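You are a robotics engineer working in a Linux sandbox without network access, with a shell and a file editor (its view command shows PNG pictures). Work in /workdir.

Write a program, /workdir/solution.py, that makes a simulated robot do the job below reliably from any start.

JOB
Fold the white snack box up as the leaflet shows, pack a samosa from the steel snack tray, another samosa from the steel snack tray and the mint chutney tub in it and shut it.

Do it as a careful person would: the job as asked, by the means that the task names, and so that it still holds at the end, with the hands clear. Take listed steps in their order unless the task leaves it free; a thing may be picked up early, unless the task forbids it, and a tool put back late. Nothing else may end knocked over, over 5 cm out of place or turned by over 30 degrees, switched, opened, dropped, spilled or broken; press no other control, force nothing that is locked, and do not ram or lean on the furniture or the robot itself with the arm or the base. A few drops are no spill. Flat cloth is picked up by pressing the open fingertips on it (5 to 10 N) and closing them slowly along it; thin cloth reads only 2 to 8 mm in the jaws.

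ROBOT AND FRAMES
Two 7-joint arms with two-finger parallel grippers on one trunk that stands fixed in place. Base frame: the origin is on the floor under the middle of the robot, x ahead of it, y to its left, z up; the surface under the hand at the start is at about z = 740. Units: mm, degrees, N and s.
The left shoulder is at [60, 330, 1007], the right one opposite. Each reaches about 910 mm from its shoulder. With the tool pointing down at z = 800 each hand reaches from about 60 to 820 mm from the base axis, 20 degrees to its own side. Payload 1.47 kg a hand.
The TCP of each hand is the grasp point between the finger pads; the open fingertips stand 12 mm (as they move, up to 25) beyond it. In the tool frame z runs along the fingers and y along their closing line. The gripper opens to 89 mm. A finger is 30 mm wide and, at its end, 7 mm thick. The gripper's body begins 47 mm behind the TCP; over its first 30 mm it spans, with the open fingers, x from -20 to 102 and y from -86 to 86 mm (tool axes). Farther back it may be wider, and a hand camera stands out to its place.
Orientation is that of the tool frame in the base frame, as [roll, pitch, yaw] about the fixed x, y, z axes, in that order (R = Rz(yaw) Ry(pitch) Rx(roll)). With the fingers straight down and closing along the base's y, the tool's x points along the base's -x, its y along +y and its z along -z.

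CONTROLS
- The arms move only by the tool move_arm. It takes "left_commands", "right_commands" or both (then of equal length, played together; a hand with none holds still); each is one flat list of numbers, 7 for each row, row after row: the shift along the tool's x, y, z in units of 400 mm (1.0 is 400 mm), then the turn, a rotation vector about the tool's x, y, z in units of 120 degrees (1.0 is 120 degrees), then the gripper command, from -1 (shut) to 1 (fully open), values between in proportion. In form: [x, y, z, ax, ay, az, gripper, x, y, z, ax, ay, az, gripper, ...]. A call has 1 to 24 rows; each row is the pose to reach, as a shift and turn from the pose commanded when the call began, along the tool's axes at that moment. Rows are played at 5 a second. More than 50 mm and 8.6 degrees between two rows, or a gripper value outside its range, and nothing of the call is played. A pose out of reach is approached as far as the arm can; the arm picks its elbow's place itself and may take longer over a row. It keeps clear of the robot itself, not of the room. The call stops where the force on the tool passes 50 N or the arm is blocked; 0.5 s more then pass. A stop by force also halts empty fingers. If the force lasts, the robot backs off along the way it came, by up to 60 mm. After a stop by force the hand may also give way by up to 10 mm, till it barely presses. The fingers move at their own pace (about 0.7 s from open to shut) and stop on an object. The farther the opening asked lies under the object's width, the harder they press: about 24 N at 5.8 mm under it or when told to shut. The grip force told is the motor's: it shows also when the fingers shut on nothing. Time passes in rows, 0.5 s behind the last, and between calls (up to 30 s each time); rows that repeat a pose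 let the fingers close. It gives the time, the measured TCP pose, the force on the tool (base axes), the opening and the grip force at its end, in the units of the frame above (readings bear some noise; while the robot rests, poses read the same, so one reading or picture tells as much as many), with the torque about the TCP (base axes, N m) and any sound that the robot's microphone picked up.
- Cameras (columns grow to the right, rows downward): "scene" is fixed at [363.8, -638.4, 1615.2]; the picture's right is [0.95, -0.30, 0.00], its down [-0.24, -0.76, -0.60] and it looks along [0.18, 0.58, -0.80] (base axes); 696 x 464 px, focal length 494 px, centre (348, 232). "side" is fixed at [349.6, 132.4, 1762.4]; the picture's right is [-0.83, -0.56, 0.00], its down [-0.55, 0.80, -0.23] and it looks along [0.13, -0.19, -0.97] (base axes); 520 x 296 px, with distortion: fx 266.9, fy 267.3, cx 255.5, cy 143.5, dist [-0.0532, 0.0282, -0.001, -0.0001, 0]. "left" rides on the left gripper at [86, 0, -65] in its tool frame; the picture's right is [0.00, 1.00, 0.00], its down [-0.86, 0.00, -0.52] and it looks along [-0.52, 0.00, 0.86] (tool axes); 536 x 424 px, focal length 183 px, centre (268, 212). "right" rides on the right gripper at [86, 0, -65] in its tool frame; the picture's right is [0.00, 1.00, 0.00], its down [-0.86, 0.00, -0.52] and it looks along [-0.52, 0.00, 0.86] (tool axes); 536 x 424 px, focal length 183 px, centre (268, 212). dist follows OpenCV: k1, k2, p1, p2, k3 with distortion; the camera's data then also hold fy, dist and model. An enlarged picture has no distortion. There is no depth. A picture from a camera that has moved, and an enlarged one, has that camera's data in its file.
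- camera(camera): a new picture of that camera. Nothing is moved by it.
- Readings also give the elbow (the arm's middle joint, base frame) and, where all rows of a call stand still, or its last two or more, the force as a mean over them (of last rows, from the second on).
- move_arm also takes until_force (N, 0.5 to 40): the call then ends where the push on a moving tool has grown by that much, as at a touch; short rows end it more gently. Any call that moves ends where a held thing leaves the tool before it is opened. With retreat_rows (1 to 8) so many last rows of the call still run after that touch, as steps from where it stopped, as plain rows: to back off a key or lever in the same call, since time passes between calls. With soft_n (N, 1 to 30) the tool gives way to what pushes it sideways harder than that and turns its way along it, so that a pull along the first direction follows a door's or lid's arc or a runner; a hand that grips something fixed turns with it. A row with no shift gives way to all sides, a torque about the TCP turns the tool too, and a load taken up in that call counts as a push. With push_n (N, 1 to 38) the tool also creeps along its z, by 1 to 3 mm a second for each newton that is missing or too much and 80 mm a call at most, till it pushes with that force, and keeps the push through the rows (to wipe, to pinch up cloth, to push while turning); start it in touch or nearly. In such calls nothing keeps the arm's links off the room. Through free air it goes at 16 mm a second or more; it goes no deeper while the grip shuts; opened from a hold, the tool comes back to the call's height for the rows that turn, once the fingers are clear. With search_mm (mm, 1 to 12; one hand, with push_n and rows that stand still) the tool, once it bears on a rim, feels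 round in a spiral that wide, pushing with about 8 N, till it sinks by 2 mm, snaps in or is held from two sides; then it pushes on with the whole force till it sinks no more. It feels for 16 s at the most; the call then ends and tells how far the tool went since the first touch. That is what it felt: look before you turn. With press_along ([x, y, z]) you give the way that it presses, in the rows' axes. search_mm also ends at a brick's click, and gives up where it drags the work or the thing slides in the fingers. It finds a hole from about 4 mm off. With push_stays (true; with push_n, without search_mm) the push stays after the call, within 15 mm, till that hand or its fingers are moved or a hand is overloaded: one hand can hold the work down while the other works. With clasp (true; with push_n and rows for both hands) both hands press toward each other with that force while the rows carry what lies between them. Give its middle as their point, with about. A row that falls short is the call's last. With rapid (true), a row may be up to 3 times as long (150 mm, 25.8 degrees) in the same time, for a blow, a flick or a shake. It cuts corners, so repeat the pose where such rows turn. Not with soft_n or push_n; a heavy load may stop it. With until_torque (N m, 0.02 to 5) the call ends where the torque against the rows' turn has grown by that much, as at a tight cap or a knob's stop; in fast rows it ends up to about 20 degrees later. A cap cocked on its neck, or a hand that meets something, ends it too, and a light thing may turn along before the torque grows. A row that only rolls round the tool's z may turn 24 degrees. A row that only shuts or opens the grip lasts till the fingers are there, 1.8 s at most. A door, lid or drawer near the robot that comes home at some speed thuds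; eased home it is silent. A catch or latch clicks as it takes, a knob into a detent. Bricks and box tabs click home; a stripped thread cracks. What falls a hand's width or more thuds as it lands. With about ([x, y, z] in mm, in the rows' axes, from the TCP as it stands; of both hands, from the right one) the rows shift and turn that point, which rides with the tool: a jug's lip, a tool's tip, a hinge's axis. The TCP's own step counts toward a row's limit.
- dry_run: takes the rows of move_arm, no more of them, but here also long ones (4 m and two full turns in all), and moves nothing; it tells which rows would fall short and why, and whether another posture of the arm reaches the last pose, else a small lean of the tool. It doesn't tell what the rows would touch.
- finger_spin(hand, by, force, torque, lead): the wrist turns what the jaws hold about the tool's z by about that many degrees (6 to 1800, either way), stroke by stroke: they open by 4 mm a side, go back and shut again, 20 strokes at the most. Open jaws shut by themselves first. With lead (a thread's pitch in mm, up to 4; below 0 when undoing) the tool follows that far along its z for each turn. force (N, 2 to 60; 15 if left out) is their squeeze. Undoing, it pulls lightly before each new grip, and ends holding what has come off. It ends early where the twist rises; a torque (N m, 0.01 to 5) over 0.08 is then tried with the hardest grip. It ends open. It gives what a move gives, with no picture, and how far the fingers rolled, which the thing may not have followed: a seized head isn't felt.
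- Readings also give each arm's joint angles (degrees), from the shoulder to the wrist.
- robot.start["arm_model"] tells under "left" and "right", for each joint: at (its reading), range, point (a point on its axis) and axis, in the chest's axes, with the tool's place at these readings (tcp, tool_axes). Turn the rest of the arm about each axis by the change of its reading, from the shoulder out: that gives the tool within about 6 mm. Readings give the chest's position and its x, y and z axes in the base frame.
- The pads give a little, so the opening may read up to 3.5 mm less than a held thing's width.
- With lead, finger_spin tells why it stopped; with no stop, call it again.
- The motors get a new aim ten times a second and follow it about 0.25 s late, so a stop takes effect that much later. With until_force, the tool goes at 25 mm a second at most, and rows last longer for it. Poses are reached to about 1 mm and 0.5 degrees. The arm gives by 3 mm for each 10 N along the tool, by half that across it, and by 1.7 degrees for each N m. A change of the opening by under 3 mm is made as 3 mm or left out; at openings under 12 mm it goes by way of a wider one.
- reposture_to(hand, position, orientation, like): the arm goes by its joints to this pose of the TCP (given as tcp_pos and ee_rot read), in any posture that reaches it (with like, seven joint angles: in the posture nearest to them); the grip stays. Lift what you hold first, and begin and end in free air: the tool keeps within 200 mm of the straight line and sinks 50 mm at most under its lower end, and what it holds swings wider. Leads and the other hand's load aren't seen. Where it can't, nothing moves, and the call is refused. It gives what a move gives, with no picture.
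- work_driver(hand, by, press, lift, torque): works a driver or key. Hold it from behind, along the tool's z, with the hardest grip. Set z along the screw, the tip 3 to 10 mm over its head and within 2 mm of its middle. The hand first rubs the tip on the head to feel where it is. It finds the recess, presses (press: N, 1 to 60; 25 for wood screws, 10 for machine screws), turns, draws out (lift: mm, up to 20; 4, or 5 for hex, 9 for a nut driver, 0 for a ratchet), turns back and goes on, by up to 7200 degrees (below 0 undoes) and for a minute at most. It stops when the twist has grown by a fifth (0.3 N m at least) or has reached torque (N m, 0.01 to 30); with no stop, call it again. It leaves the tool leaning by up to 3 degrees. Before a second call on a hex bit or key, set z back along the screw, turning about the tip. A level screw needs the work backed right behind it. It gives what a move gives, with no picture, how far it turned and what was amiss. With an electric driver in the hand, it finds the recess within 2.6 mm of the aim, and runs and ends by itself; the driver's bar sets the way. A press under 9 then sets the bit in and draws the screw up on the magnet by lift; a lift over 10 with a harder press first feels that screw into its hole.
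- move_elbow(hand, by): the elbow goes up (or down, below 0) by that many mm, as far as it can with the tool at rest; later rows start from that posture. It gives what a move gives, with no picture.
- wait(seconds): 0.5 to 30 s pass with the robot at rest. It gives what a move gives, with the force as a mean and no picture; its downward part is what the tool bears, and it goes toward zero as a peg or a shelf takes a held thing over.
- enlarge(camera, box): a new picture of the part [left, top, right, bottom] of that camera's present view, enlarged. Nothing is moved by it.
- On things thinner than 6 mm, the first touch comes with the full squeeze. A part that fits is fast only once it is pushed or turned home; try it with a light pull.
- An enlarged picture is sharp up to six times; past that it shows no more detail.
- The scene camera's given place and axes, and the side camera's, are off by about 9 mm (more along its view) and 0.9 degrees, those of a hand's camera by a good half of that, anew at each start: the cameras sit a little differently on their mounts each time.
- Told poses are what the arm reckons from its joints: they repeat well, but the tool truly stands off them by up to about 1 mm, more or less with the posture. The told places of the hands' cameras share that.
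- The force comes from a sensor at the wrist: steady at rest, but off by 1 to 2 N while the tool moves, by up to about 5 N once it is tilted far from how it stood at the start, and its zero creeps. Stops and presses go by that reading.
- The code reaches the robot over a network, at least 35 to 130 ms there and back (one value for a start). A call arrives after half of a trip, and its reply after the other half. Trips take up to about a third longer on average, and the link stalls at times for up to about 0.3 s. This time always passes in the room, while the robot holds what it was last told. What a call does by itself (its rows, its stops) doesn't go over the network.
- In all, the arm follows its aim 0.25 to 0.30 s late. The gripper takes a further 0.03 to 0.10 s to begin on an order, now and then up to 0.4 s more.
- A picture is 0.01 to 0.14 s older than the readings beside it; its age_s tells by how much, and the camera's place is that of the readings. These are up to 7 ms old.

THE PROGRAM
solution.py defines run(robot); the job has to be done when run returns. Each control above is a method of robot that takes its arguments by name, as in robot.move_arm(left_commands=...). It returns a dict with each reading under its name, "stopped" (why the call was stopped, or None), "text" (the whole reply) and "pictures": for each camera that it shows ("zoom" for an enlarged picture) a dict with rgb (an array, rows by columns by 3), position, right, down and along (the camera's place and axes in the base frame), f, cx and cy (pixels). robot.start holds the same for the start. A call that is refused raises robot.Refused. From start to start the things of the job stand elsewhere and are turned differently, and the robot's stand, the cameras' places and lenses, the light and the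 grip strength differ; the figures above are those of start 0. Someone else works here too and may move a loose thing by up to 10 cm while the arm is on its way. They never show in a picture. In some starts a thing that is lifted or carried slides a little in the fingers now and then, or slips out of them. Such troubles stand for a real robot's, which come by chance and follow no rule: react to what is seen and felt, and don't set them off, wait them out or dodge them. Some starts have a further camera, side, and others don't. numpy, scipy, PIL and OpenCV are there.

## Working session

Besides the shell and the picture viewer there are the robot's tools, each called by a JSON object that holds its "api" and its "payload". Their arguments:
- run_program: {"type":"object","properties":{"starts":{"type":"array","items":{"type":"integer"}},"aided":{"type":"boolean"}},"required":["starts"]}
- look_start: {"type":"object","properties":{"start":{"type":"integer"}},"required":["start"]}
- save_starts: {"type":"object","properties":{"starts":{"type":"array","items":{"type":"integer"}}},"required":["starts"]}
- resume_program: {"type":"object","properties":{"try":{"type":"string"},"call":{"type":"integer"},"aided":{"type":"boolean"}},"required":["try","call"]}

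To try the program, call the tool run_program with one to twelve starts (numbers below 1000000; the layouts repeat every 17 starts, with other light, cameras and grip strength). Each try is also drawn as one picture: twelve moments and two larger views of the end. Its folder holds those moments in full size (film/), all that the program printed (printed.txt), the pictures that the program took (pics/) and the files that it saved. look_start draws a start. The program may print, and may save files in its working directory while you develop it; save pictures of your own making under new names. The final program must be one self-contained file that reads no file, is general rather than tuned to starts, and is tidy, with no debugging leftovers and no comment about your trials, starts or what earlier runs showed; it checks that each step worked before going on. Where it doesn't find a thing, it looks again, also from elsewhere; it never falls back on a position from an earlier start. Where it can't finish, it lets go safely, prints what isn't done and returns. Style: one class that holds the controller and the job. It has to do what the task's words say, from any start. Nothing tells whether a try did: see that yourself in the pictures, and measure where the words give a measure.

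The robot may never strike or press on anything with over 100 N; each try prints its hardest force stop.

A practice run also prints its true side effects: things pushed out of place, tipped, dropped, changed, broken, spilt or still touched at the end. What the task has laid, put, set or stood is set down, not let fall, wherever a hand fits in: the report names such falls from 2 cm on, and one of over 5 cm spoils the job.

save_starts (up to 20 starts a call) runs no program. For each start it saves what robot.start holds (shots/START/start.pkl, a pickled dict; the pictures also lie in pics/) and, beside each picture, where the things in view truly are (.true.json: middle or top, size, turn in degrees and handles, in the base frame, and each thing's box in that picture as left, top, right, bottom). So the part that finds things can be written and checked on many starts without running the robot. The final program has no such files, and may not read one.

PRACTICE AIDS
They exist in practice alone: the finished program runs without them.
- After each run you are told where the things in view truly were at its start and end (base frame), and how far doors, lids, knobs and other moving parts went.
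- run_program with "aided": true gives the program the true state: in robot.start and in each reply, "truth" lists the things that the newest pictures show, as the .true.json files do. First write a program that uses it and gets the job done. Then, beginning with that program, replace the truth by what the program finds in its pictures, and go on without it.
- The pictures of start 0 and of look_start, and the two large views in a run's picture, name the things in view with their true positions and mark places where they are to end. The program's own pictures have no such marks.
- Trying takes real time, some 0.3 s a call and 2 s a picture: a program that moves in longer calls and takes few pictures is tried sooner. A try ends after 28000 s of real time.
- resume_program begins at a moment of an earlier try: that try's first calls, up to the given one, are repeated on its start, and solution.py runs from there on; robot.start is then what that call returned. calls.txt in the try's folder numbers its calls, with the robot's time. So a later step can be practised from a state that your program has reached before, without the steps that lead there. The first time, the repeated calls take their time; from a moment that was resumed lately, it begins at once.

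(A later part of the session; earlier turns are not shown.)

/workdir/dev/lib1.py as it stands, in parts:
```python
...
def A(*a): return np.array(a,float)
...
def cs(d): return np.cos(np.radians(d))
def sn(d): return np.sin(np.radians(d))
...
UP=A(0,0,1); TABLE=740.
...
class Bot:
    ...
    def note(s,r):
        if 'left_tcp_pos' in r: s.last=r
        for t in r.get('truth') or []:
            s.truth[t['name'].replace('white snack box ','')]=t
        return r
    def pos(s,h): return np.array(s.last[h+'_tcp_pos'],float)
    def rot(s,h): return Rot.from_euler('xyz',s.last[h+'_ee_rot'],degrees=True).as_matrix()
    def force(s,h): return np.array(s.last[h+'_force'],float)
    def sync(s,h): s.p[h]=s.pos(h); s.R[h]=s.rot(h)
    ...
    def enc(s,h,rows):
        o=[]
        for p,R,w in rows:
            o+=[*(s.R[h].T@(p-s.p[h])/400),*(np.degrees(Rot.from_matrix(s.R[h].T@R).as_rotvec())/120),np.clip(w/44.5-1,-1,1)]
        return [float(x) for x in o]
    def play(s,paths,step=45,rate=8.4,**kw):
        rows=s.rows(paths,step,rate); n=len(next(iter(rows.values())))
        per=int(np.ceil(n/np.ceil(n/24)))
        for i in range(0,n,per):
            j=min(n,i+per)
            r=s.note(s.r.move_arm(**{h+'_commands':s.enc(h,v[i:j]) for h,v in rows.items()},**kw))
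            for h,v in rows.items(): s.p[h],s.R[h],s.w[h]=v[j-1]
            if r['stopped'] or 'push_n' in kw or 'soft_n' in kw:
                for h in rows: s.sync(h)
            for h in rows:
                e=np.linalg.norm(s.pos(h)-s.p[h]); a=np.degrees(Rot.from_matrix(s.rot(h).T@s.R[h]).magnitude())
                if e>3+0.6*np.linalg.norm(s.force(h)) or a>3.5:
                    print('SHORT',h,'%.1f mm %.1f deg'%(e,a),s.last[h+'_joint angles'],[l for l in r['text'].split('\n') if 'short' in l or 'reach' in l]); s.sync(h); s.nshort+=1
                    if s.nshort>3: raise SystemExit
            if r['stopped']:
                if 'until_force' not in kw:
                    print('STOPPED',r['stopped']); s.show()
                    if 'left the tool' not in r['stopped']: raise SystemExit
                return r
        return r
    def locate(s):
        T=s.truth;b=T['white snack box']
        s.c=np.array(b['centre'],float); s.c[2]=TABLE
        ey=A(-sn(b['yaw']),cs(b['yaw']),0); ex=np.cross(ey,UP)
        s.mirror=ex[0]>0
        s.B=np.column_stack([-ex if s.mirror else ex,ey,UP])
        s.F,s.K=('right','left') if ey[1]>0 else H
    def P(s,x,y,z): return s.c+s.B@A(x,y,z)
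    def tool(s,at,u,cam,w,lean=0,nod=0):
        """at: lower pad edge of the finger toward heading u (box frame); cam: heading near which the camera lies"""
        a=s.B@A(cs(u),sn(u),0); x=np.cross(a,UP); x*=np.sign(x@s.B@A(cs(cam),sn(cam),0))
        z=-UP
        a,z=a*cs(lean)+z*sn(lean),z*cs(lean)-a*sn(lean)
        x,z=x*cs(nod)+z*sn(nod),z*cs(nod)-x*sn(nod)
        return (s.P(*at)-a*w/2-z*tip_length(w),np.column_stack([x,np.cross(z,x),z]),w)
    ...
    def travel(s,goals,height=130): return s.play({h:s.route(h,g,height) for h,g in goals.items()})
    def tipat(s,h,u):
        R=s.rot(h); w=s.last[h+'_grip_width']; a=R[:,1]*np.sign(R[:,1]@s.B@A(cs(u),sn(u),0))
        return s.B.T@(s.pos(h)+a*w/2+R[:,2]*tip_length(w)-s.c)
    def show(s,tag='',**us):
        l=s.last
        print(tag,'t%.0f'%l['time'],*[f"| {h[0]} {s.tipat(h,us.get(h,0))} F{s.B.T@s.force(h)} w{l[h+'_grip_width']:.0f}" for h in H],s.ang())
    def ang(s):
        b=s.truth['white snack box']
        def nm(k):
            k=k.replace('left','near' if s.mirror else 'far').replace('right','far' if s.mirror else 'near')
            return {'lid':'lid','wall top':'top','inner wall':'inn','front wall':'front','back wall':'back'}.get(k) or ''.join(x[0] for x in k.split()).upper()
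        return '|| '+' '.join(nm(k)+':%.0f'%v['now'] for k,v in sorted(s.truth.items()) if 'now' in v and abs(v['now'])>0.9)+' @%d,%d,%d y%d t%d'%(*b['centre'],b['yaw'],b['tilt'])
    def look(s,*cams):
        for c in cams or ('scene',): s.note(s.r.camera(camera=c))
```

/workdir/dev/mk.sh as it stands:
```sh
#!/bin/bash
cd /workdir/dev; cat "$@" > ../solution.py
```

View /workdir/v/top0.png

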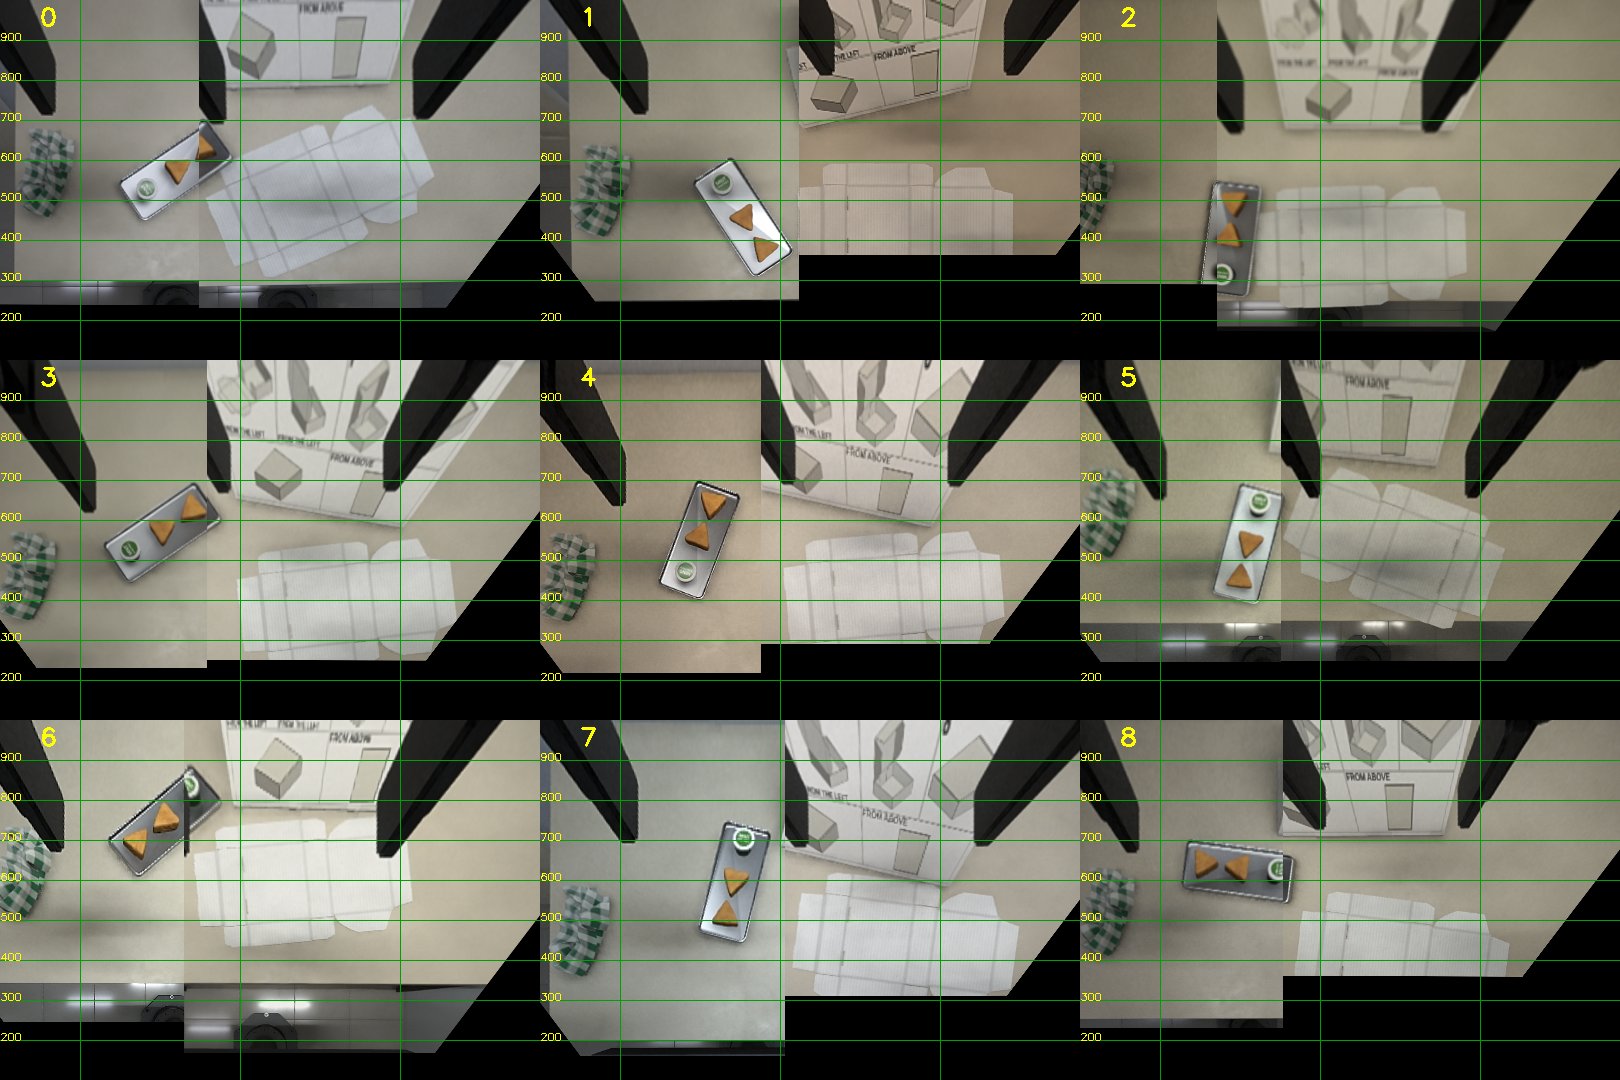

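```bash
cd /workdir; cat dev/e8.py; cat runs/018*/printed.txt; cat runs/017*/printed.txt | head -50
```

```text
def run(robot):
    b=Bot(robot); h='right'; Y=0
    hold=b.tool((-50,Y-40,10),-90,180,80)
    b.travel({'right':b.tool((170,60,80),0,-90,86)},height=60)
    b.travel({'left':hold},height=60)
    b.play({'left':[b.tool((-50,Y-40,3),-90,180,80)]})
    b.play({'left':[(None,)]*6},push_n=20,push_stays=True); b.show('hold',left=-90)
    b.locate()
    faces={'pad':lambda x,z,l=0:b.tool((x,Y,z),0,-90,86,lean=2+l),
           'side':lambda x,z,l=0:b.tool((x+15,Y+20,z),90,0,40,nod=l),
           'back':lambda x,z,l=0:b.tool((x+6,Y,z),180,-90,20,lean=l)}
    for name,l in (('back',0.5),('back',-3),('side',0),('side',3),('side',-3),('pad',0)):
        f=lambda x,z: faces[name](x,z,l)
        b.travel({h:f(160,6)},height=40)
        b.note(robot.wait(seconds=0.5)); f0=b.force(h)
        b.play({h:[f(160,-6)]},step=1.5,until_force=3)
        zt=b.pos(h)[2]-f(160,0)[0][2]; print(name,l,'touch z %.1f'%zt,'F',b.B.T@(b.force(h)-f0))
        for down,pre in ((0.7,2),(2,1.5),(2,3),(2,5),(4,2),(4,4)):
            b.locate()
            b.play({h:[f(157,zt),f(157,zt-down),f(152-pre,zt-down)]},step=1.5)
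            Fa=b.B.T@(b.force(h)-f0); pa=b.B.T@(b.pos(h)-f(0,zt)[0])
            b.play({h:[f(152-pre-.7,zt+8.5)]},step=1)
            Fb=b.B.T@(b.force(h)-f0)
            print('  down',down,'pre',pre,'x %.1f z %.1f Fx %.1f Fz %.1f'%(pa[0],pa[2],Fa[0],Fa[2]),'-> Fx %.1f Fz %.1f'%(Fb[0],Fb[2]),'ANG',b.truth['right side']['now'],b.truth['white snack box']['centre'][:2])
            b.play({h:[f(152-pre,zt+8.5),f(160,zt+8.5)]})
hold t12 | l [-51.5 -39.    1.5] F[ 6.3 -3.7 19.5] w82 | r [170.2  60.5  80.1] F[ 0.7  0.  -0.4] w86 ||  @474,-172,741 y171 t0
back 0.5 touch z -0.3 F [ 0.2 -0.3  0.2]
  down 0.7 pre 2 x 151.0 z -0.4 Fx 3.7 Fz 3.8 -> Fx 0.0 Fz -0.1 ANG 0.3 [475.0, -173.0]
  down 2 pre 1.5 x 151.6 z -0.4 Fx 5.0 Fz 7.4 -> Fx -0.3 Fz -0.2 ANG 0.4 [475.0, -173.0]
  down 2 pre 3 x 151.2 z -0.5 Fx 6.0 Fz 6.8 -> Fx -0.1 Fz -0.4 ANG 0.7 [476.0, -174.0]
  down 2 pre 5 x 149.0 z -0.6 Fx 7.2 Fz 7.5 -> Fx 2.1 Fz -1.3 ANG 9.1 [476.0, -174.0]
STOPPED stopped in row 15 (right hand): the force on the tool passed its limit at 50 N (the readings are from after the stop); the commanded pose is now the measured one
 t49 | l [-49.7  40.8   1.8] F[ 0.6 -0.5  3.4] w79 | r [177.6  -0.6  -0.4] F[1.8 1.1 2.3] w20 ||  @476,-174,741 y172 t0
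hold t13 | l [-52.3 -39.1   1.3] F[ 8.2 -5.3 26.4] w84 | r [170.2  60.3  80. ] F[ 0.5  0.1 -0.3] w86 ||  @475,-173,741 y171 t0
pad 0 touch z -0.5 F [-0.1 -0.5  0.3]
  down 0.7 pre 1.5 x 151.2 z -0.3 Fx 2.9 Fz 2.5 -> Fx -0.0 Fz 0.1 ANG 0.4 [476.0, -174.0]
  down 0.7 pre 3 x 151.3 z -0.7 Fx 5.2 Fz 1.6 -> Fx 2.9 Fz -0.6 ANG 8.2 [477.0, -175.0]
  down 2 pre 1.5 x 151.5 z -0.8 Fx 3.2 Fz 4.1 -> Fx 2.6 Fz -0.9 ANG 7.9 [477.0, -175.0]
  down 2 pre 3 x 151.2 z -0.8 Fx 5.1 Fz 3.5 -> Fx 4.1 Fz -0.3 ANG 7.9 [478.0, -175.0]
  down 2 pre 5 x 150.8 z -1.2 Fx 9.2 Fz 4.9 -> Fx 7.0 Fz -0.2 ANG 8.1 [479.0, -176.0]
  down 4 pre 3 x 151.5 z -1.0 Fx 6.1 Fz 10.2 -> Fx 6.1 Fz -0.2 ANG 8.0 [479.0, -176.0]
STOPPED stopped in row 5 (right hand): the held thing left the tool; the commanded pose is now the measured one
```

```bash
cd /workdir; for r in 005 006 007 008 ; do echo == $r; cut -c1-220 runs/$r*/printed.txt | tail -22; done
```

```text
== 005
time: 38.4
left_tcp_pos: [532.5, -132.8, 765.5]
left_ee_rot: [179.8, -0.3, -8.9]
left_force: [-2.4, 2.6, 14.0]
left_mean force: [-2.49, 2.66, 14.06]
left_still pressing with: 15
left_torque: [0.05, 0.14, -0.03]
left_grip_width: 0.0
left_grip_force: 22.5
left_joint angles: [50.9, 51.7, -9.5, 74.5, 9.2, 54.2, 30.8]
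left_elbow: [232.0, 132.1, 1147.9]
right_tcp_pos: [332.3, -190.6, 786.2]
right_ee_rot: [-175.9, -0.1, -98.8]
right_force: [-0.4, -0.1, -0.4]
right_mean force: [-0.36, -0.1, -0.26]
right_torque: [0.01, -0.06, 0.0]
right_grip_width: 59.6
right_grip_force: 0.0
right_joint angles: [23.1, -10.2, 5.0, 164.8, -4.2, 22.2, 130.7]
right_elbow: [58.0, -325.9, 1305.1]
chest position: [-0.3, 0.2, 1007.0]
chest axes: [[1.0, 0.0, 0.0003], [0.0, 1.0, -0.0001], [-0.0003, 0.0001, 1.0]]
== 006
left_joint angles: [50.8, 51.1, -9.5, 75.6, 9.4, 53.5, 30.5]
left_elbow: [230.9, 132.8, 1150.8]
right_tcp_pos: [347.1, -193.3, 762.4]
right_ee_rot: [-176.4, -0.2, -98.6]
right_force: [-4.3, -0.6, 1.9]
right_mean force: [-3.7, -0.15, 1.4]
right_torque: [0.04, 0.06, 0.06]
right_grip_width: 60.4
right_grip_force: 2.0
right_joint angles: [21.6, -2.0, 3.9, 162.3, -6.9, 17.0, 130.6]
right_elbow: [97.9, -311.1, 1302.1]
right joints allow a turn about the tool's z of: [40.0, -300.0]
chest position: [-0.3, 0.2, 1007.0]
chest axes: [[1.0, 0.0, 0.0004], [0.0, 1.0, -0.0001], [-0.0004, 0.0001, 1.0]]
lift t 30.6 | l p[ 532.9 -131.6  765.5] F[-0.7  1.7 15.1] w0.0 | r p[ 352.3 -193.4  775.2] F[-0.5 -0.3 -0.6] w59.6
[145.5  39.7  12.4]
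 ANG  [476.0, -173.0, 741.0] 172.0 0
lift t 33.6 | l p[ 532.9 -131.7  765.5] F[-0.6  1.6 15.1] w0.0 | r p[ 379.6 -197.5  786.7] F[-0.7  0.  -0.3] w59.6
[117.9  39.6  23.9]
cam ANG  [476.0, -173.0, 741.0] 172.0 0
released ANG  [476.0, -173.0, 741.0] 172.0 0
5s ANG  [476.0, -173.0, 741.0] 172.0 0
== 007
45.0 [124.9  56.5 109.1] F [ 0.1  0.3 -0.1] ang -0.0
52.5 [120.6  55.9 113.1] F [-0.   0.4 -0.1] ang -0.0
60 [115.   56.  116.4] F [-0.1  0.5 -0. ] ang -0.0
back [139.3  56.3  62.7] F [0.  0.5 0. ] ang -0.0
3s [139.2  56.2  63. ] F [ 0.1  0.3 -0. ] ang -0.0
 ANG  [384.0, -26.0, 741.0] -178.0 0
45.0 [125.   56.2 109.2] F [ 0.   0.2 -0.1] ang -0.0
52.5 [120.2  55.8 113.6] F [ 0.   0.4 -0.2] ang -0.0
60.0 [114.7  55.7 117. ] F [-0.   0.3  0. ] ang -0.0
67.5 [109.3  56.4 119.1] F [-0.1  0.2 -0.2] ang -0.0
75 [103.7  56.  121.1] F [ 0.   0.3 -0. ] ang -0.0
back [139.4  55.9  63.8] F [-0.1  0.1  0.2] ang -0.0
3s [139.3  55.9  64.1] F [-0.   0.2  0.2] ang -0.0
 ANG  [384.0, -26.0, 741.0] -178.0 0
60.0 [114.8  56.3 116.5] F [ 0.2  0.1 -0. ] ang -0.0
67.5 [109.3  56.1 118.9] F [0.  0.2 0.2] ang -0.0
75.0 [103.   55.9 121.2] F [0.1 0.2 0. ] ang -0.0
82.5 [ 96.8  56.1 122. ] F [ 0.1  0.2 -0. ] ang -0.0
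90 [ 91.1  56.3 122.3] F [0.2 0.3 0. ] ang -0.0
back [139.5  56.2  63.3] F [-0.1  0.5  0.2] ang -0.0
3s [139.4  56.   63.6] F [0.  0.3 0.1] ang -0.0
 ANG  [384.0, -26.0, 741.0] -178.0 0
== 008
STOPPED stopped in row 2 (right hand): the arm was blocked (arm near the robot's body); the commanded pose is now the measured one
75 [158.8  50.4  53.5] F [-0.  -0.3 -0.1] ang 0.1
STOPPED stopped in row 1 (right hand): the arm was blocked (arm near the robot's body); the commanded pose is now the measured one
back [158.8  50.3  53.5] F [-0.  -0.3 -0.1] ang 0.1
3s [158.8  50.4  53.5] F [-0.  -0.3 -0.1] ang 0.1
 ANG  [482.0, -85.0, 741.0] -176.0 0
SHORT right 40.5 mm 0.4 deg [-0.5, -26.9, 40.0, 176.4, -46.1, -0.2, 170.3] ["right hand out of reach, approached as far as the arm can: row 1 (row 1: the arm would meet the robot's body; short by 8.0 mm and 0.0 degrees)"
STOPPED stopped in row 1 (right hand): the arm was blocked (arm near the robot's body); the commanded pose is now the measured one
60.0 [159.   50.2  53.5] F [-0.  -0.3 -0.1] ang 0.1
STOPPED stopped in row 1 (right hand): the arm was blocked (arm near the robot's body); the commanded pose is now the measured one
67.5 [158.9  50.3  53.5] F [-0.1 -0.4 -0.1] ang 0.1
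STOPPED stopped in row 3 (right hand): the arm was blocked (arm near the robot's body); the commanded pose is now the measured one
75.0 [154.2  50.5  52.4] F [-0.  -0.3 -0.2] ang 0.1
STOPPED stopped in row 2 (right hand): the arm was blocked (arm near the robot's body); the commanded pose is now the measured one
82.5 [154.2  50.4  52.4] F [ 0.1 -0.4  0. ] ang 0.1
STOPPED stopped in row 4 (right hand): the arm was blocked (arm near the robot's body); the commanded pose is now the measured one
90 [147.3  49.7  51.7] F [-0.  -0.4 -0.3] ang 0.1
SHORT right 63.7 mm 0.2 deg [-35.1, -24.2, 68.5, 169.6, -44.6, -9.5, 166.7] ["right hand out of reach, approached as far as the arm can: row 11 (row 11: the arm would meet the robot's body; short by 5.0 mm and 0.0 degree
back [113.3  50.4  44.2] F [-0.2 -0.2 -0.1] ang 0.1
3s [113.3  50.3  44.2] F [-0.1 -0.3 -0.2] ang 0.1
 ANG  [482.0, -85.0, 741.0] -176.0 0
SHORT right 5.3 mm 0.2 deg [-35.1, -24.2, 68.5, 169.5, -44.6, -9.5, 166.7] ["right hand out of reach, approached as far as the arm can: row 1 (row 1: the arm would meet the robot's body; short by 8.0 mm and 0.0 degrees)"
```

```bash
cd /workdir; for r in 010 011 012 013 014; do echo == $r; cut -c1-150 runs/$r*/printed.txt | tail -28; done | head -120
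```

```text
== 010
press t 17.3 | l p[648.6 -15.8 765.3] F[-0.6  0.9  3.4] w0.0 | r p[ 676.7 -295.6  766. ] F[-1.2  0.3  3. ] w0.0
dragged t 22.7 | l p[441.7 -16.5 765.8] F[1.  0.8 3. ] w0.0 | r p[ 442.2 -294.6  766. ] F[1.3 0.8 2.8] w0.0
 ANG  [505.0, -85.0, 741.0] -176.0 0
hold t 29.6 | l p[308.4 -49.  817.1] F[0.2 0.1 0.6] w0.0 | r p[ 551.5 -151.1  765.7] F[-4.8 -0.6 15.1] w0.0
 t 31.0 | l p[310.2 -48.6 728.7] F[0.1 0.5 0.6] w0.0 | r p[ 551.7 -151.1  765.8] F[-4.8 -0.5 14.8] w0.0
SHORT left 20.5 mm 1.5 deg [127.7, 48.5, -53.9, 138.9, 26.7, 7.9, 152.2] []
 t 32.8 | l p[325.2 -47.  730.2] F[-35.8   7.7   5.3] w0.0 | r p[ 551.7 -151.1  765.8] F[-3.3 -1.3 14.9] w0.0
 ANG  [507.0, -84.0, 741.0] -176.0 0
STOPPED stopped in row 3 (left hand): the force on the tool passed its limit at 52 N (the readings are from after the stop); the commanded pose is now
SHORT left 23.9 mm 2.7 deg [127.1, 47.9, -53.7, 138.6, 27.0, 8.3, 150.4] []
-20 [160.9 -48.9 -27.5] F [ -1.8   5.8 -17.3] M 1172 ang 0.1 tilt 0
STOPPED stopped in row 9 (left hand): the arm was blocked (hand on something outside); the commanded pose is now the measured one
-10 [161.  -49.2 -26.8] F [ -6.1   6.5 -22.2] M 1606 ang 0.1 tilt 0
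SHORT left 18.7 mm 2.6 deg [130.4, 46.9, -57.7, 139.3, 27.1, 10.5, 149.0] []
0 [159.2 -47.7  -8.6] F [ -8.1   8.4 -19.5] M 1301 ang 0.1 tilt 0
STOPPED stopped in row 8 (left hand): the arm was blocked (hand on something outside); the commanded pose is now the measured one
5 [159.5 -47.6  -7.8] F [ -3.6   8.2 -18.5] M 1202 ang 0.1 tilt 0
held 3s [159.6 -47.5  -8.2] F [-33.5  10.4  -4.7] M 574 ang 0.1 tilt 0
STOPPED stopped in row 10 (left hand): the force on the tool passed its limit at 50 N (the readings are from after the stop); the commanded pose is no
back [159.6 -47.   -9.4] F [-31.3   8.7  -3. ] M 484 ang 0.1 tilt 0
5s [159.6 -46.9  -9.5] F [-32.   9.  -3.] M 495 ang 0.1 tilt 0
 ANG  [508.0, -85.0, 741.0] -176.0 0
STOPPED stopped in row 5 (left hand): the force on the tool passed its limit at 54 N (the readings are from after the stop); the commanded pose is now
-15 [159.4 -46.7  -9.9] F [ 3.9 -0.2 13.6] M -901 ang 0.1 tilt 0
SHORT left 18.2 mm 2.3 deg [130.4, 47.4, -57.4, 139.0, 29.1, 10.4, 147.9] []
== 011
 t 38.5 | l p[283.8 -34.2 733.6] F[-2.7  1.   0.1] w0.0 | r p[ 485.3 -153.7  765.8] F[-1.9 -0.8 13.8] w0.0
 ANG LLW:0 RS:2 [445.0, -84.0, 741.0] 180.0 0
-20 [139.5 -49.7 -14.5] F [-1.5  0.5 -1. ] M 63 ang 10.9 tilt 0
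-10 [141.7 -49.6  -6.9] F [-1.6  0.7 -1.2] M 66 ang 13.5 tilt 0
0 [142.6 -49.9   0.8] F [-0.9  0.6 -1.3] M 58 ang 16.8 tilt 1
5 [142.4 -49.8   4.8] F [-1.   0.6 -1.1] M 46 ang 20.2 tilt 1
held 3s [142.4 -49.9   4.7] F [-1.2  0.6 -1.1] M 44 ang 21.0 tilt 0
back [139.7 -49.5 -14.1] F [-1.5  0.9  0.3] M 8 ang 9.0 tilt 0
5s [139.8 -49.6 -14.1] F [-1.3  0.9  0.2] M 8 ang 8.8 tilt 0
 ANG LBE:1 LLW:0 RBE:0 RS:9 [447.0, -83.0, 741.0] 179.0 0
-15 [140.9 -49.8 -10.9] F [-1.   0.5 -0. ] M 11 ang 10.5 tilt 0
-5 [142.7 -49.3  -2.9] F [-1.1  0.2 -0.4] M 23 ang 14.7 tilt 0
5 [142.1 -50.1   5.3] F [-1.6  0.8 -1.2] M 47 ang 20.9 tilt 0
15 [140.9 -49.4  12.9] F [-1.1  0.6 -1. ] M 32 ang 27.6 tilt 0
20 [139.5 -49.9  16.4] F [-2.1  1.4 -1.4] M 25 ang 30.5 tilt 0
held 3s [139.5 -49.9  16.4] F [-2.2  1.  -1.2] M 15 ang 30.5 tilt 0
back [138.8 -49.8 -14.4] F [-3.   1.   0.4] M 26 ang 14.3 tilt 0
5s [139.  -49.9 -14.4] F [-2.9  0.9  0.4] M 23 ang 14.3 tilt 0
 ANG LBE:1 LLW:0 RBE:0 RS:14 [447.0, -83.0, 741.0] 179.0 0
0 [142.7 -49.3   1.4] F [-1.5  0.8  0.1] M -9 ang 17.3 tilt 0
10 [141.5 -49.6   9.5] F [-2.2  0.6 -0.5] M 2 ang 24.3 tilt 0
20 [139.1 -49.9  17.1] F [-1.7  0.7 -1. ] M 15 ang 31.4 tilt 0
30 [136.4 -49.6  24.2] F [-2.1  0.9 -0.9] M -15 ang 38.4 tilt 0
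40 [134.6 -49.3  28. ] F [ 0.6 -0.3  1.2] M -30 ang 34.2 tilt 0
SHORT left 7.5 mm 0.2 deg [164.5, 117.5, -85.5, 140.6, 96.4, 76.8, 115.7] ["left hand out of reach, approached as far as the arm can: row 2 (row 2: th
45 [134.6 -49.3  28. ] F [ 0.5 -0.2  1.2] M -32 ang 34.2 tilt 0
held 3s [134.5 -49.3  28. ] F [ 0.4 -0.2  0.9] M -22 ang 34.2 tilt 0
SHORT left 44.0 mm 0.2 deg [164.5, 117.5, -85.5, 140.6, 96.4, 76.8, 115.7] ["left hand out of reach, approached as far as the arm can: row 1 (row 1: t
== 012
hold t 18.6 | l p[ 544.6 -124.3  765.4] F[-6.4  6.8 25.9] w0.0 | r p[ 354.6 -213.7  940.4] F[-0.3 -0.1 -0.2] w88.8
table [157.2  39.9   0. ] F [ 0.3  0.  -0.1] ang 0.0 tilt 0 [476.0, -174.0, 741.0] 171.0
edge [156.   40.3   0.1] F [-0.3  0.5  0. ] ang 0.0 tilt 0 [476.0, -174.0, 741.0] 171.0
press [149.3  41.4  -0.2] F [5.9 0.7 3.2] ang -0.0 tilt 0 [478.0, -175.0, 741.0] 172.0
lift [148.5  42.3   1.3] F [ 6.8  1.9 -0.1] ang 1.6 tilt 0 [479.0, -175.0, 741.0] 172.0
lift [148.4  42.6   4.3] F [4.9 2.7 0.1] ang 4.5 tilt 0 [479.0, -175.0, 741.0] 172.0
lift [148.2  42.2   6.9] F [ 4.6  2.5 -0.5] ang 7.2 tilt 0 [479.0, -175.0, 741.0] 172.0
lift [147.6  42.3   9.9] F [ 4.7  2.8 -0.7] ang 10.4 tilt 0 [479.0, -175.0, 741.0] 172.0
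SHORT right 4.7 mm 0.7 deg [22.5, -6.5, 4.5, 164.2, -6.7, 18.6, 132.4] []
released [161.3  37.6  11.9] F [0.  0.5 0.2] ang -0.0 tilt 0 [479.0, -175.0, 741.0] 172.0
5s [161.3  37.6  11.7] F [-0.1  0.5  0.2] ang -0.0 tilt 0 [479.0, -176.0, 741.0] 172.0
== 013
back [154.9  40.2  10. ] F [-0.2 -0.3  0.1] ang 0.0 tilt 0 [479.0, -175.0, 741.0] 172.0
5s [154.5  40.3  10. ] F [-0.2 -0.5 -0.1] ang 0.0 tilt 0 [479.0, -176.0, 741.0] 172.0
50 [121.7  40.6  31.4] F [-0.1 -0.3 -0.6] ang 0.0 tilt 0 [479.0, -176.0, 741.0] 172.0
70 [109.3  40.7  38. ] F [ 0.1 -0.4 -0. ] ang 0.0 tilt 0 [479.0, -176.0, 741.0] 172.0
90 [96.  40.7 40.4] F [ 0.   0.  -0.4] ang 0.0 tilt 0 [479.0, -176.0, 741.0] 172.0
back [154.9  40.5   9.7] F [-0.2 -0.  -0.6] ang 0.0 tilt 0 [479.0, -176.0, 741.0] 172.0
5s [154.8  40.6   9.6] F [-0.1 -0.1 -0.5] ang 0.1 tilt 0 [479.0, -176.0, 741.0] 172.0
70 [109.7  40.3  38.4] F [-0.1 -0.  -0. ] ang 0.1 tilt 0 [479.0, -176.0, 741.0] 172.0
90 [96.  40.8 40.6] F [ 0.  -0.2 -0.1] ang 0.1 tilt 0 [479.0, -176.0, 741.0] 172.0
110 [82.  41.1 38.1] F [-0.2  0.   0. ] ang 0.1 tilt 0 [479.0, -176.0, 741.0] 172.0
back [155.   40.1   9.4] F [-0.1 -0.3 -0.1] ang 0.1 tilt 0 [479.0, -176.0, 741.0] 172.0
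5s [154.7  40.3   9.5] F [-0.2 -0.3 -0.1] ang 0.1 tilt 0 [479.0, -176.0, 741.0] 172.0
90 [95.7 40.6 40.3] F [ 0.  -0.3 -0.4] ang 0.1 tilt 0 [479.0, -176.0, 741.0] 172.0
110 [82.5 40.6 38.3] F [-0.  -0.2 -0.1] ang 0.1 tilt 0 [479.0, -176.0, 741.0] 172.0
130 [70.2 40.4 31.4] F [-0.1 -0.2 -0. ] ang 0.1 tilt 0 [479.0, -176.0, 741.0] 172.0
back [154.9  40.8   9.4] F [-0.2 -0.1  0. ] ang 0.1 tilt 0 [479.0, -176.0, 741.0] 172.0
5s [154.9  40.7   9.6] F [-0.1 -0.2  0. ] ang 0.1 tilt 0 [479.0, -176.0, 741.0] 172.0
110 [82.5 40.5 38.1] F [ 0.3 -0.1 -0.2] ang 0.1 tilt 0 [479.0, -176.0, 741.0] 172.0
130 [69.7 40.8 31.4] F [ 0.  -0.1  0.2] ang 0.1 tilt 0 [479.0, -176.0, 741.0] 172.0
150 [61.2 41.3 20.8] F [-0.1 -0.1  0.1] ang 0.1 tilt 0 [479.0, -176.0, 741.0] 172.0
back [154.9  40.4   9.6] F [-0.  -0.5  0.1] ang 0.1 tilt 0 [479.0, -176.0, 741.0] 172.0
5s [154.8  40.6   9.6] F [-0.  -0.3  0.1] ang 0.1 tilt 0 [479.0, -176.0, 741.0] 172.0
130 [70.3 40.8 31.6] F [-0.2 -0.4 -0.1] ang 0.1 tilt 0 [479.0, -176.0, 741.0] 172.0
150 [61.5 41.  20.9] F [-0.2 -0.3 -0.1] ang 0.1 tilt 0 [479.0, -176.0, 741.0] 172.0
170 [56.3 40.7  7.3] F [-0.  -0.2 -0.1] ang 0.1 tilt 0 [479.0, -176.0, 741.0] 172.0
back [155.3  40.7   9.6] F [-0.1 -0.3  0. ] ang 0.1 tilt 0 [479.0, -176.0, 741.0] 172.0
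5s [155.1  40.8   9.7] F [-0.3 -0.2 -0.1] ang 0.1 tilt 0 [479.0, -176.0, 741.0] 172.0
30s [155.   40.8   9.7] F [-0.3 -0.2 -0.1] ang 0.2 tilt 0 [479.0, -176.0, 741.0] 172.0
== 014
back [154.5 -50.1  10.4] F [-0.4  0.1  0.3] M -22 ang 33.9 tilt 0 [454.0, -83.0, 741.0]
5s [154.6 -50.3  10. ] F [-0.3 -0.2  0.1] M -9 ang 33.9 tilt 0 [454.0, -82.0, 741.0]
50 [121.3 -50.   32.2] F [ 0.8 -0.7 -0.3] M 34 ang 57.8 tilt 0 [454.0, -82.0, 741.0]
70 [109.8 -50.   38.6] F [ 1.6 -0.7  0.6] M 52 ang 70.7 tilt 0 [454.0, -82.0, 741.0]
90 [ 95.7 -50.1  41.4] F [1.2 0.1 0.3] M 49 ang 85.5 tilt 0 [454.0, -82.0, 741.0]
back [154.7 -50.2  10.5] F [-0.3  0.1  0.2] M -15 ang 42.3 tilt 0 [454.0, -82.0, 741.0]
5s [154.7 -50.3  10.4] F [-0.4  0.   0.1] M -8 ang 42.2 tilt 0 [454.0, -82.0, 741.0]
70 [109.5 -50.1  38.8] F [0.8 0.1 0.2] M 29 ang 71.4 tilt 0 [453.0, -82.0, 741.0]
90 [ 96.3 -50.   40.9] F [ 0.9 -0.5  0.1] M 37 ang 85.3 tilt 0 [453.0, -82.0, 741.0]
110 [ 82.2 -49.9  39. ] F [1.3 0.8 0.8] M 62 ang 103.6 tilt 0 [453.0, -82.0, 741.0]
back [154.7 -49.8  10. ] F [-0.2 -0.   0.5] M -31 ang 51.9 tilt 0 [453.0, -82.0, 741.0]
5s [154.6 -50.    9.9] F [-0.2 -0.   0.2] M -17 ang 51.9 tilt 0 [453.0, -82.0, 741.0]
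90 [ 96.  -49.4  41.1] F [ 0.7 -0.2  0.1] M 29 ang 85.7 tilt 0 [453.0, -82.0, 741.0]
110 [ 82.5 -50.   39.2] F [1.7 0.4 0.6] M 73 ang 103.2 tilt 0 [453.0, -82.0, 741.0]
130 [ 70.2 -49.8  32.2] F [ 1.4 -0.3  0.9] M 71 ang 123.4 tilt 0 [453.0, -82.0, 741.0]
back [154.7 -49.8   9.9] F [-0.4 -0.1  0.1] M -10 ang 62.7 tilt 0 [453.0, -82.0, 741.0]
5s [154.7 -49.8   9.8] F [-0.4  0.   0.1] M -8 ang 62.2 tilt 0 [453.0, -82.0, 741.0]
110 [ 82.6 -49.4  38.9] F [ 0.8 -0.5  0.5] M 37 ang 103.9 tilt 0 [453.0, -81.0, 741.0]
130 [ 70.4 -50.   32.3] F [0.9 0.6 1.2] M 60 ang 123.3 tilt 0 [453.0, -81.0, 741.0]
150 [ 61.5 -49.9  23.1] F [ 2.7 -1.1  4.8] M 230 ang 142.3 tilt 0 [453.0, -81.0, 741.0]
back [154.  -49.9  10.3] F [-0.7  0.1  0.2] M -19 ang 68.5 tilt 0 [453.0, -81.0, 741.0]
5s [154.1 -49.9  10.3] F [-0.6 -0.1  0.2] M -21 ang 68.3 tilt 0 [453.0, -81.0, 741.0]
130 [ 70.  -49.5  31.5] F [0.5 0.5 0.6] M 31 ang 125.1 tilt 0 [453.0, -81.0, 741.0]
```

```bash
cd /workdir; python3 - <<'E'
import re
s=open('dev/lib1.py').read()
a=s.index("    def play(s,paths"); b=s.index("    def locate(s):")
s=s[:a]+'''    def play(s,paths,step=45,rate=8.4,**kw):
        rows=s.rows(paths,step,rate); n=len(next(iter(rows.values())))
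        per=int(np.ceil(n/np.ceil(n/24)))
        for i in range(0,n,per):
            j=min(n,i+per)
            r=s.note(s.r.move_arm(**{h+'_commands':s.enc(h,v[i:j]) for h,v in rows.items()},**kw))
            for h,v in rows.items(): s.p[h],s.R[h],s.w[h]=v[j-1]
            if r['stopped'] or 'push_n' in kw or 'soft_n' in kw:
                for h in rows: s.sync(h)
            for h in rows:
                e=np.linalg.norm(s.pos(h)-s.p[h]); a=np.degrees(Rot.from_matrix(s.rot(h).T@s.R[h]).magnitude())
                if e>3+0.6*np.linalg.norm(s.force(h)) or a>3.5:
                    print('SHORT',h,'%.1f mm %.1f deg'%(e,a),s.last[h+'_joint angles'],[l for l in r['text'].split('\\n') if 'short' in l or 'reach' in l]); s.sync(h); s.nshort+=1
                    if s.nshort>1: raise SystemExit
            for l in r['text'].split('\\n'):
                if 'sound' in l or 'click' in l: print('HEARD',l)
            if r['stopped']:
                if 'left the tool' in r['stopped']:
                    k=i+int(r['stopped'].split('row ')[1].split()[0])-1
                    return s.play({h:v[k:] for h,v in rows.items()},step,rate,**kw)
                if 'until_force' not in kw:
                    print('STOPPED',r['stopped']); s.show(); raise SystemExit
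                return r
        return r
'''+s[b:]
open('dev/lib1.py','w').write(s)
E
cat > dev/s2.py <<'E'
class Job(Bot):
    def park(s,h):
        y=-230 if h==s.F else 210
        return s.tool((0,y,110),0,90*np.sign(y),40)
    def felt(s,h): return s.B.T@(s.force(h)-s.f0[h])
    def zero(s,h):
        if not hasattr(s,'f0'): s.f0={}
        s.f0[h]=s.force(h)
    def bear(s,h,way,force,give=0.35,most=3,tries=7):
        """creep along way (box frame) till the hand bears with force"""
        for i in range(tries):
            miss=force+s.felt(h)@way
            if abs(miss)<0.2*force: return True
            s.play({h:[(s.p[h]+s.B@way*np.clip(miss*give,-most,most),)]},step=1.5)
        print('bear failed',s.felt(h)); return False
    def hold(s,h,x,y,u,cam,force=18,w=80):
        at=lambda z: s.tool((x+w/2*cs(u),y+w/2*sn(u),z),u,cam,w)
        s.travel({h:at(12)},height=100); s.play({h:[at(5)]}); s.zero(h)
        s.play({h:[at(0)]},step=2.5)
        s.bear(h,-UP,force); s.show('hold')
    def rise(s,h,z=100): s.play({h:[(A(*s.p[h][:2],TABLE+z),)]})
    def lift(s,h,x,y,u,cam,radius,top=45):
        out=A(cs(u),sn(u),0)
        at=lambda o,z,w=86: s.tool((x+o*cs(u),y+o*sn(u),z),u,cam,w,lean=2)
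        s.travel({h:at(6,12)},height=100)
        for attempt in range(4):
            s.play({h:[at(6,4)]}); s.zero(h)
            s.play({h:[at(6,-1)]},step=2); s.bear(h,-UP,4,most=1.5); a=s.felt(h); t=s.tipat(h,u)
            s.play({h:[(s.p[h]-s.B@out*7,)]},step=1.5); b=s.felt(h)
            s.bear(h,-out,5,give=.5); c=s.felt(h)
            d=s.B.T@(s.p[h]-at(0,0)[0]); o=d@out; z=s.tipat(h,u)[2]
            arc=lambda angles: [at(o+radius*(cs(a)-1),z+radius*sn(a)) for a in angles]
            s.play({h:arc([0,5,10])},step=1); e=s.felt(h)
            print('lift',a,'z%.1f'%t[2],b,c,'o%.1f z%.1f'%(o,z),e,s.ang())
            if e@out>1.0: break
            s.play({h:[at(6,10)]})
        else: raise SystemExit
        return o,z
    def side(s,h,sg,y,cam):
        u=90-90*sg
        o,z=s.lift(h,sg*152,y,u,cam,56)
        at=lambda x,z,w: s.tool((sg*x,y,z),u,cam,w,lean=2)
        path=[at(96+56*cs(a)+np.interp(a,[10,30,45],[o,o,-1]),z+56*sn(a)-np.interp(a,[30,50],[0,12]),np.interp(a,[30,50],[86,70])) for a in np.arange(15,51,5)]
        s.play({h:path},step=3); s.show('side 50')
        path=[at(96+38*cs(a),1+38*sn(a),np.interp(a,[60,90],[60,26])) for a in range(60,141,10)]
        s.play({h:path},step=8); s.show('side top')
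        s.play({h:[at(80,50,26),at(110,66,26)]},step=15); s.show('side free')
    def ear(s,h,sg,sy,cam,pinch=False):
        at=lambda x,y,z=32,w=60: s.tool((sg*x,sy*y,z),90+90*sg,cam,w)
        s.travel({h:at(134,125)},height=100)
        s.play({h:[at(106+36*cs(90+e),92+36*sn(90+e)) for e in range(0,91,15)]},step=12); s.show('ear 90')
        if pinch:
            s.play({h:[at(69,80),at(70,65),at(76,50),at(83,36)]},step=10); s.show('ear 150')
            for w in (45,30,20,12):
                s.play({h:[at(83,34,w=w)]*2},step=10); s.show('ear pinch')
            s.play({h:[at(85,32,w=35),at(85,32,76,w=35)]},step=15); s.show('ear free')
E
cat > dev/e10.py <<'E'
def run(robot):
    b=Job(robot); F,K=b.F,b.K
    b.travel({K:b.park(K)})
    b.hold(F,0,-60,0,-90); b.look(F); b.locate()
    for sg in (-1,1):
        b.side(K,sg,50,90); b.look(K); b.locate()
    b.look('scene'); b.show('end')
E
sh dev/mk.sh lib1.py s2.py e10.py
```

```text
(no output)
```

{"api": "run_program", "payload": {"starts": [8], "aided": true}}

```text
start 8: the program ran to its end; ended at 92 s after 70 calls; force stops 0; side effects: snack box is still touched; picture: runs/020_start8/film.png
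truly, at the start (base frame, mm): white snack box middle [407.0, -139.0, 741.0], turned 172.0 degrees; samosa middle [629.0, 284.0, 754.0], turned -180.0 degrees; white snack box inside top [407.0, -140.0, 742.0], turned 172.0 degrees; samosa middle [623.0, 200.0, 754.0], turned -130.0 degrees; mint chutney tub middle [605.0, 114.0, 756.0], turned 172.0 degrees; white snack box left side middle [530.0, -155.0, 741.0], turned to 0.0 degrees (shut 90.0, open 0.0); white snack box left back ear middle [516.0, -261.0, 741.0], turned to 0.0 degrees (shut 90.0, open 0.0); white snack box left front ear middle [544.0, -50.0, 741.0], turned to -0.0 degrees (shut 90.0, open 0.0); white snack box back wall middle [393.0, -245.0, 741.0], turned to -0.0 degrees (shut 90.0, open 0.0); white snack box left lid wing middle [492.0, -368.0, 741.0], turned to 0.0 degrees (shut 90.0, open 0.0); snack box leaflet middle [807.0, -105.0, 873.0], turned -90.0 degrees; white snack box front wall middle [422.0, -32.0, 741.0], turned to -0.0 degrees (shut 90.0, open 0.0); white snack box lid middle [379.0, -348.0, 741.0], turned to 0.0 degrees (shut 90.0, open 0.0); white snack box wall top middle [426.0, -2.0, 741.0], turned to -0.0 degrees (shut 90.0, open 0.0); steel snack tray middle [617.0, 203.0, 746.0], turned 172.0 degrees; white snack box inner wall middle [430.0, 28.0, 741.0], turned to -0.0 degrees (shut 90.0, open 0.0)
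truly, at the end (base frame, mm): white snack box middle [408.0, -140.0, 741.0], turned 172.0 degrees; samosa middle [629.0, 284.0, 754.0], turned -180.0 degrees; white snack box inside top [408.0, -141.0, 742.0], turned 172.0 degrees; samosa middle [623.0, 200.0, 754.0], turned -130.0 degrees; mint chutney tub middle [605.0, 114.0, 756.0], turned 172.0 degrees; white snack box front wall middle [423.0, -33.0, 741.0], turned to 0.0 degrees (shut 90.0, open 0.0); white snack box left side middle [531.0, -157.0, 741.0], turned to 0.0 degrees (shut 90.0, open 0.0); white snack box left back ear middle [516.0, -262.0, 741.0], turned to 0.1 degrees (shut 90.0, open 0.0); white snack box wall top middle [427.0, -3.0, 741.0], turned to -0.0 degrees (shut 90.0, open 0.0); white snack box inner wall middle [431.0, 26.0, 741.0], turned to -0.0 degrees (shut 90.0, open 0.0); white snack box back wall middle [393.0, -247.0, 741.0], turned to 0.0 degrees (shut 90.0, open 0.0); white snack box left front ear middle [545.0, -51.0, 741.0], turned to 0.1 degrees (shut 90.0, open 0.0); white snack box right front ear middle [300.0, -18.0, 741.0], turned to 0.0 degrees (shut 90.0, open 0.0); white snack box right side middle [285.0, -123.0, 741.0], turned to 0.0 degrees (shut 90.0, open 0.0); white snack box left lid wing middle [492.0, -369.0, 741.0], turned to -0.0 degrees (shut 90.0, open 0.0); white snack box lid middle [379.0, -350.0, 741.0], turned to -0.0 degrees (shut 90.0, open 0.0)
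truly, parts that move: white snack box left side turns from 90 (shut) to 0 (open) degrees: 0 at the start, 0 to 0 on the way, 0 at the end; white snack box left back ear turns from 90 (shut) to 0 (open) degrees: 0 at the start, 0 to 0.1 on the way, 0.1 at the end; white snack box left front ear turns from 90 (shut) to 0 (open) degrees: -0 at the start, -0 to 0.1 on the way, 0.1 at the end; white snack box back wall turns from 90 (shut) to 0 (open) degrees: -0 at the start, -0 to -0 on the way, 0 at the end; white snack box left lid wing turns from 90 (shut) to 0 (open) degrees: 0 at the start, 0 to 0 on the way, -0 at the end; white snack box front wall turns from 90 (shut) to 0 (open) degrees: -0 at the start, -0 to -0 on the way, 0 at the end; white snack box lid turns from 90 (shut) to 0 (open) degrees: 0 at the start, 0 to 0 on the way, -0 at the end; white snack box wall top turns from 90 (shut) to 0 (open) degrees: -0 at the start, -0 to -0 on the way, -0 at the end
hold t23 | l [ 39.7 -59.5   1.9] F[ 3.2 -4.4 15.6] w82 | r [ -0.1 210.1 109.8] F[-0.1 -0.1  0.3] w40 ||  @408,-139,741 y172 t0
bear failed [-2.8  0.4  4.1]
lift [0.2 0.  3.4] z-0.3 [-1.9 -0.4  2.7] [-2.8  0.4  4.1] o-9.3 z2.0 [ 0.1 -0.2 -0.5] ||  @408,-139,741 y172 t0
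bear failed [-2.9 -0.2  4.7]
lift [0.  0.5 3.3] z0.0 [-1.6 -0.   2.4] [-2.9 -0.2  4.7] o-9.3 z2.0 [-0.1 -0.1  0.2] ||  @408,-140,741 y172 t0
bear failed [-3.7  0.2  4.4]
lift [-0.5 -0.4  3.4] z-0.0 [-2.4  0.2  3.9] [-3.7  0.2  4.4] o-7.8 z1.7 [-0.2  0.4 -0.6] ||  @408,-140,741 y172 t0
lift [-0.5 -0.1  3.4] z0.1 [-2.   0.4  3. ] [-4.4 -0.   4.9] o-7.5 z1.8 [-0.4  0.  -0.4] ||  @408,-140,741 y172 t0
```

```bash
cd /workdir; head -16 runs/020*/calls.txt | cut -c1-100
cat > dev/e11.py <<'E'
def run(robot):
    b=Job(robot); h='right'; Y=50
    b.look('left'); b.locate()
    def faces(name,l):
        if name=='pad': return lambda x,z: b.tool((-x,Y,z),180,90,86,lean=l)
        if name=='pad2': return lambda x,z: b.tool((-x,Y,z),180,-90,86,lean=l)
        if name=='side': return lambda x,z: b.tool((-x-15,Y+10,z),90,180,20,nod=l)
        if name=='back': return lambda x,z: b.tool((-x-6,Y,z),0,90,10,lean=l)
    for name,l,dn in (('pad',2,8),('pad',1.4,4),('pad',4,4),('side',0,4),('side',3,4),('side',-3,4),('side',-8,4),('back',0,4),('back',-4,4),('back',4,4)):
        f=faces(name,l); b.locate()
        b.travel({h:f(158,8)},height=30); b.play({h:[f(158,4)]}); b.zero(h)
        b.play({h:[f(158,-.5)]},step=2); b.bear(h,-UP,dn,most=1.5)
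        at=lambda: b.B.T@(b.pos(h)-f(0,0)[0])
        o=['%s %g: z%.1f Fz%.1f |'%(name,l,at()[2],b.felt(h)[2])]; z0=at()[2]
        b.play({h:[(b.p[h]+b.B@A(4,0,0),)]},step=1.5)
        for i in range(7):
            b.play({h:[(b.p[h]+b.B@A(1.2,0,0),)]}); F=b.felt(h)
            o.append('%.1f,%.1f:%.1f,%.1f'%(-at()[0],at()[2]-z0,-F[0],F[2]))
            if -F[0]>5.5 or at()[2]-z0>1.5: break
        p=b.p[h].copy(); p[2]=b.pos(h)[2]+8
        b.play({h:[(p,)]},step=1)
        print(*o,'-> %.1f'%-b.felt(h)[0],b.truth['left side']['now'])
        b.play({h:[f(158,8)]})
E
sh dev/mk.sh lib1.py s2.py e11.py
```

```text
1 4.4 s move_arm
2 8.8 s move_arm
3 13.1 s move_arm
4 17.4 s move_arm
5 18.3 s move_arm
6 19.9 s move_arm
7 20.9 s move_arm
8 21.9 s move_arm
9 22.7 s move_arm
10 22.8 s camera
11 25.6 s move_arm
12 26.5 s move_arm
13 27.7 s move_arm
14 28.5 s move_arm
15 29.3 s move_arm
16 31.0 s move_arm
```

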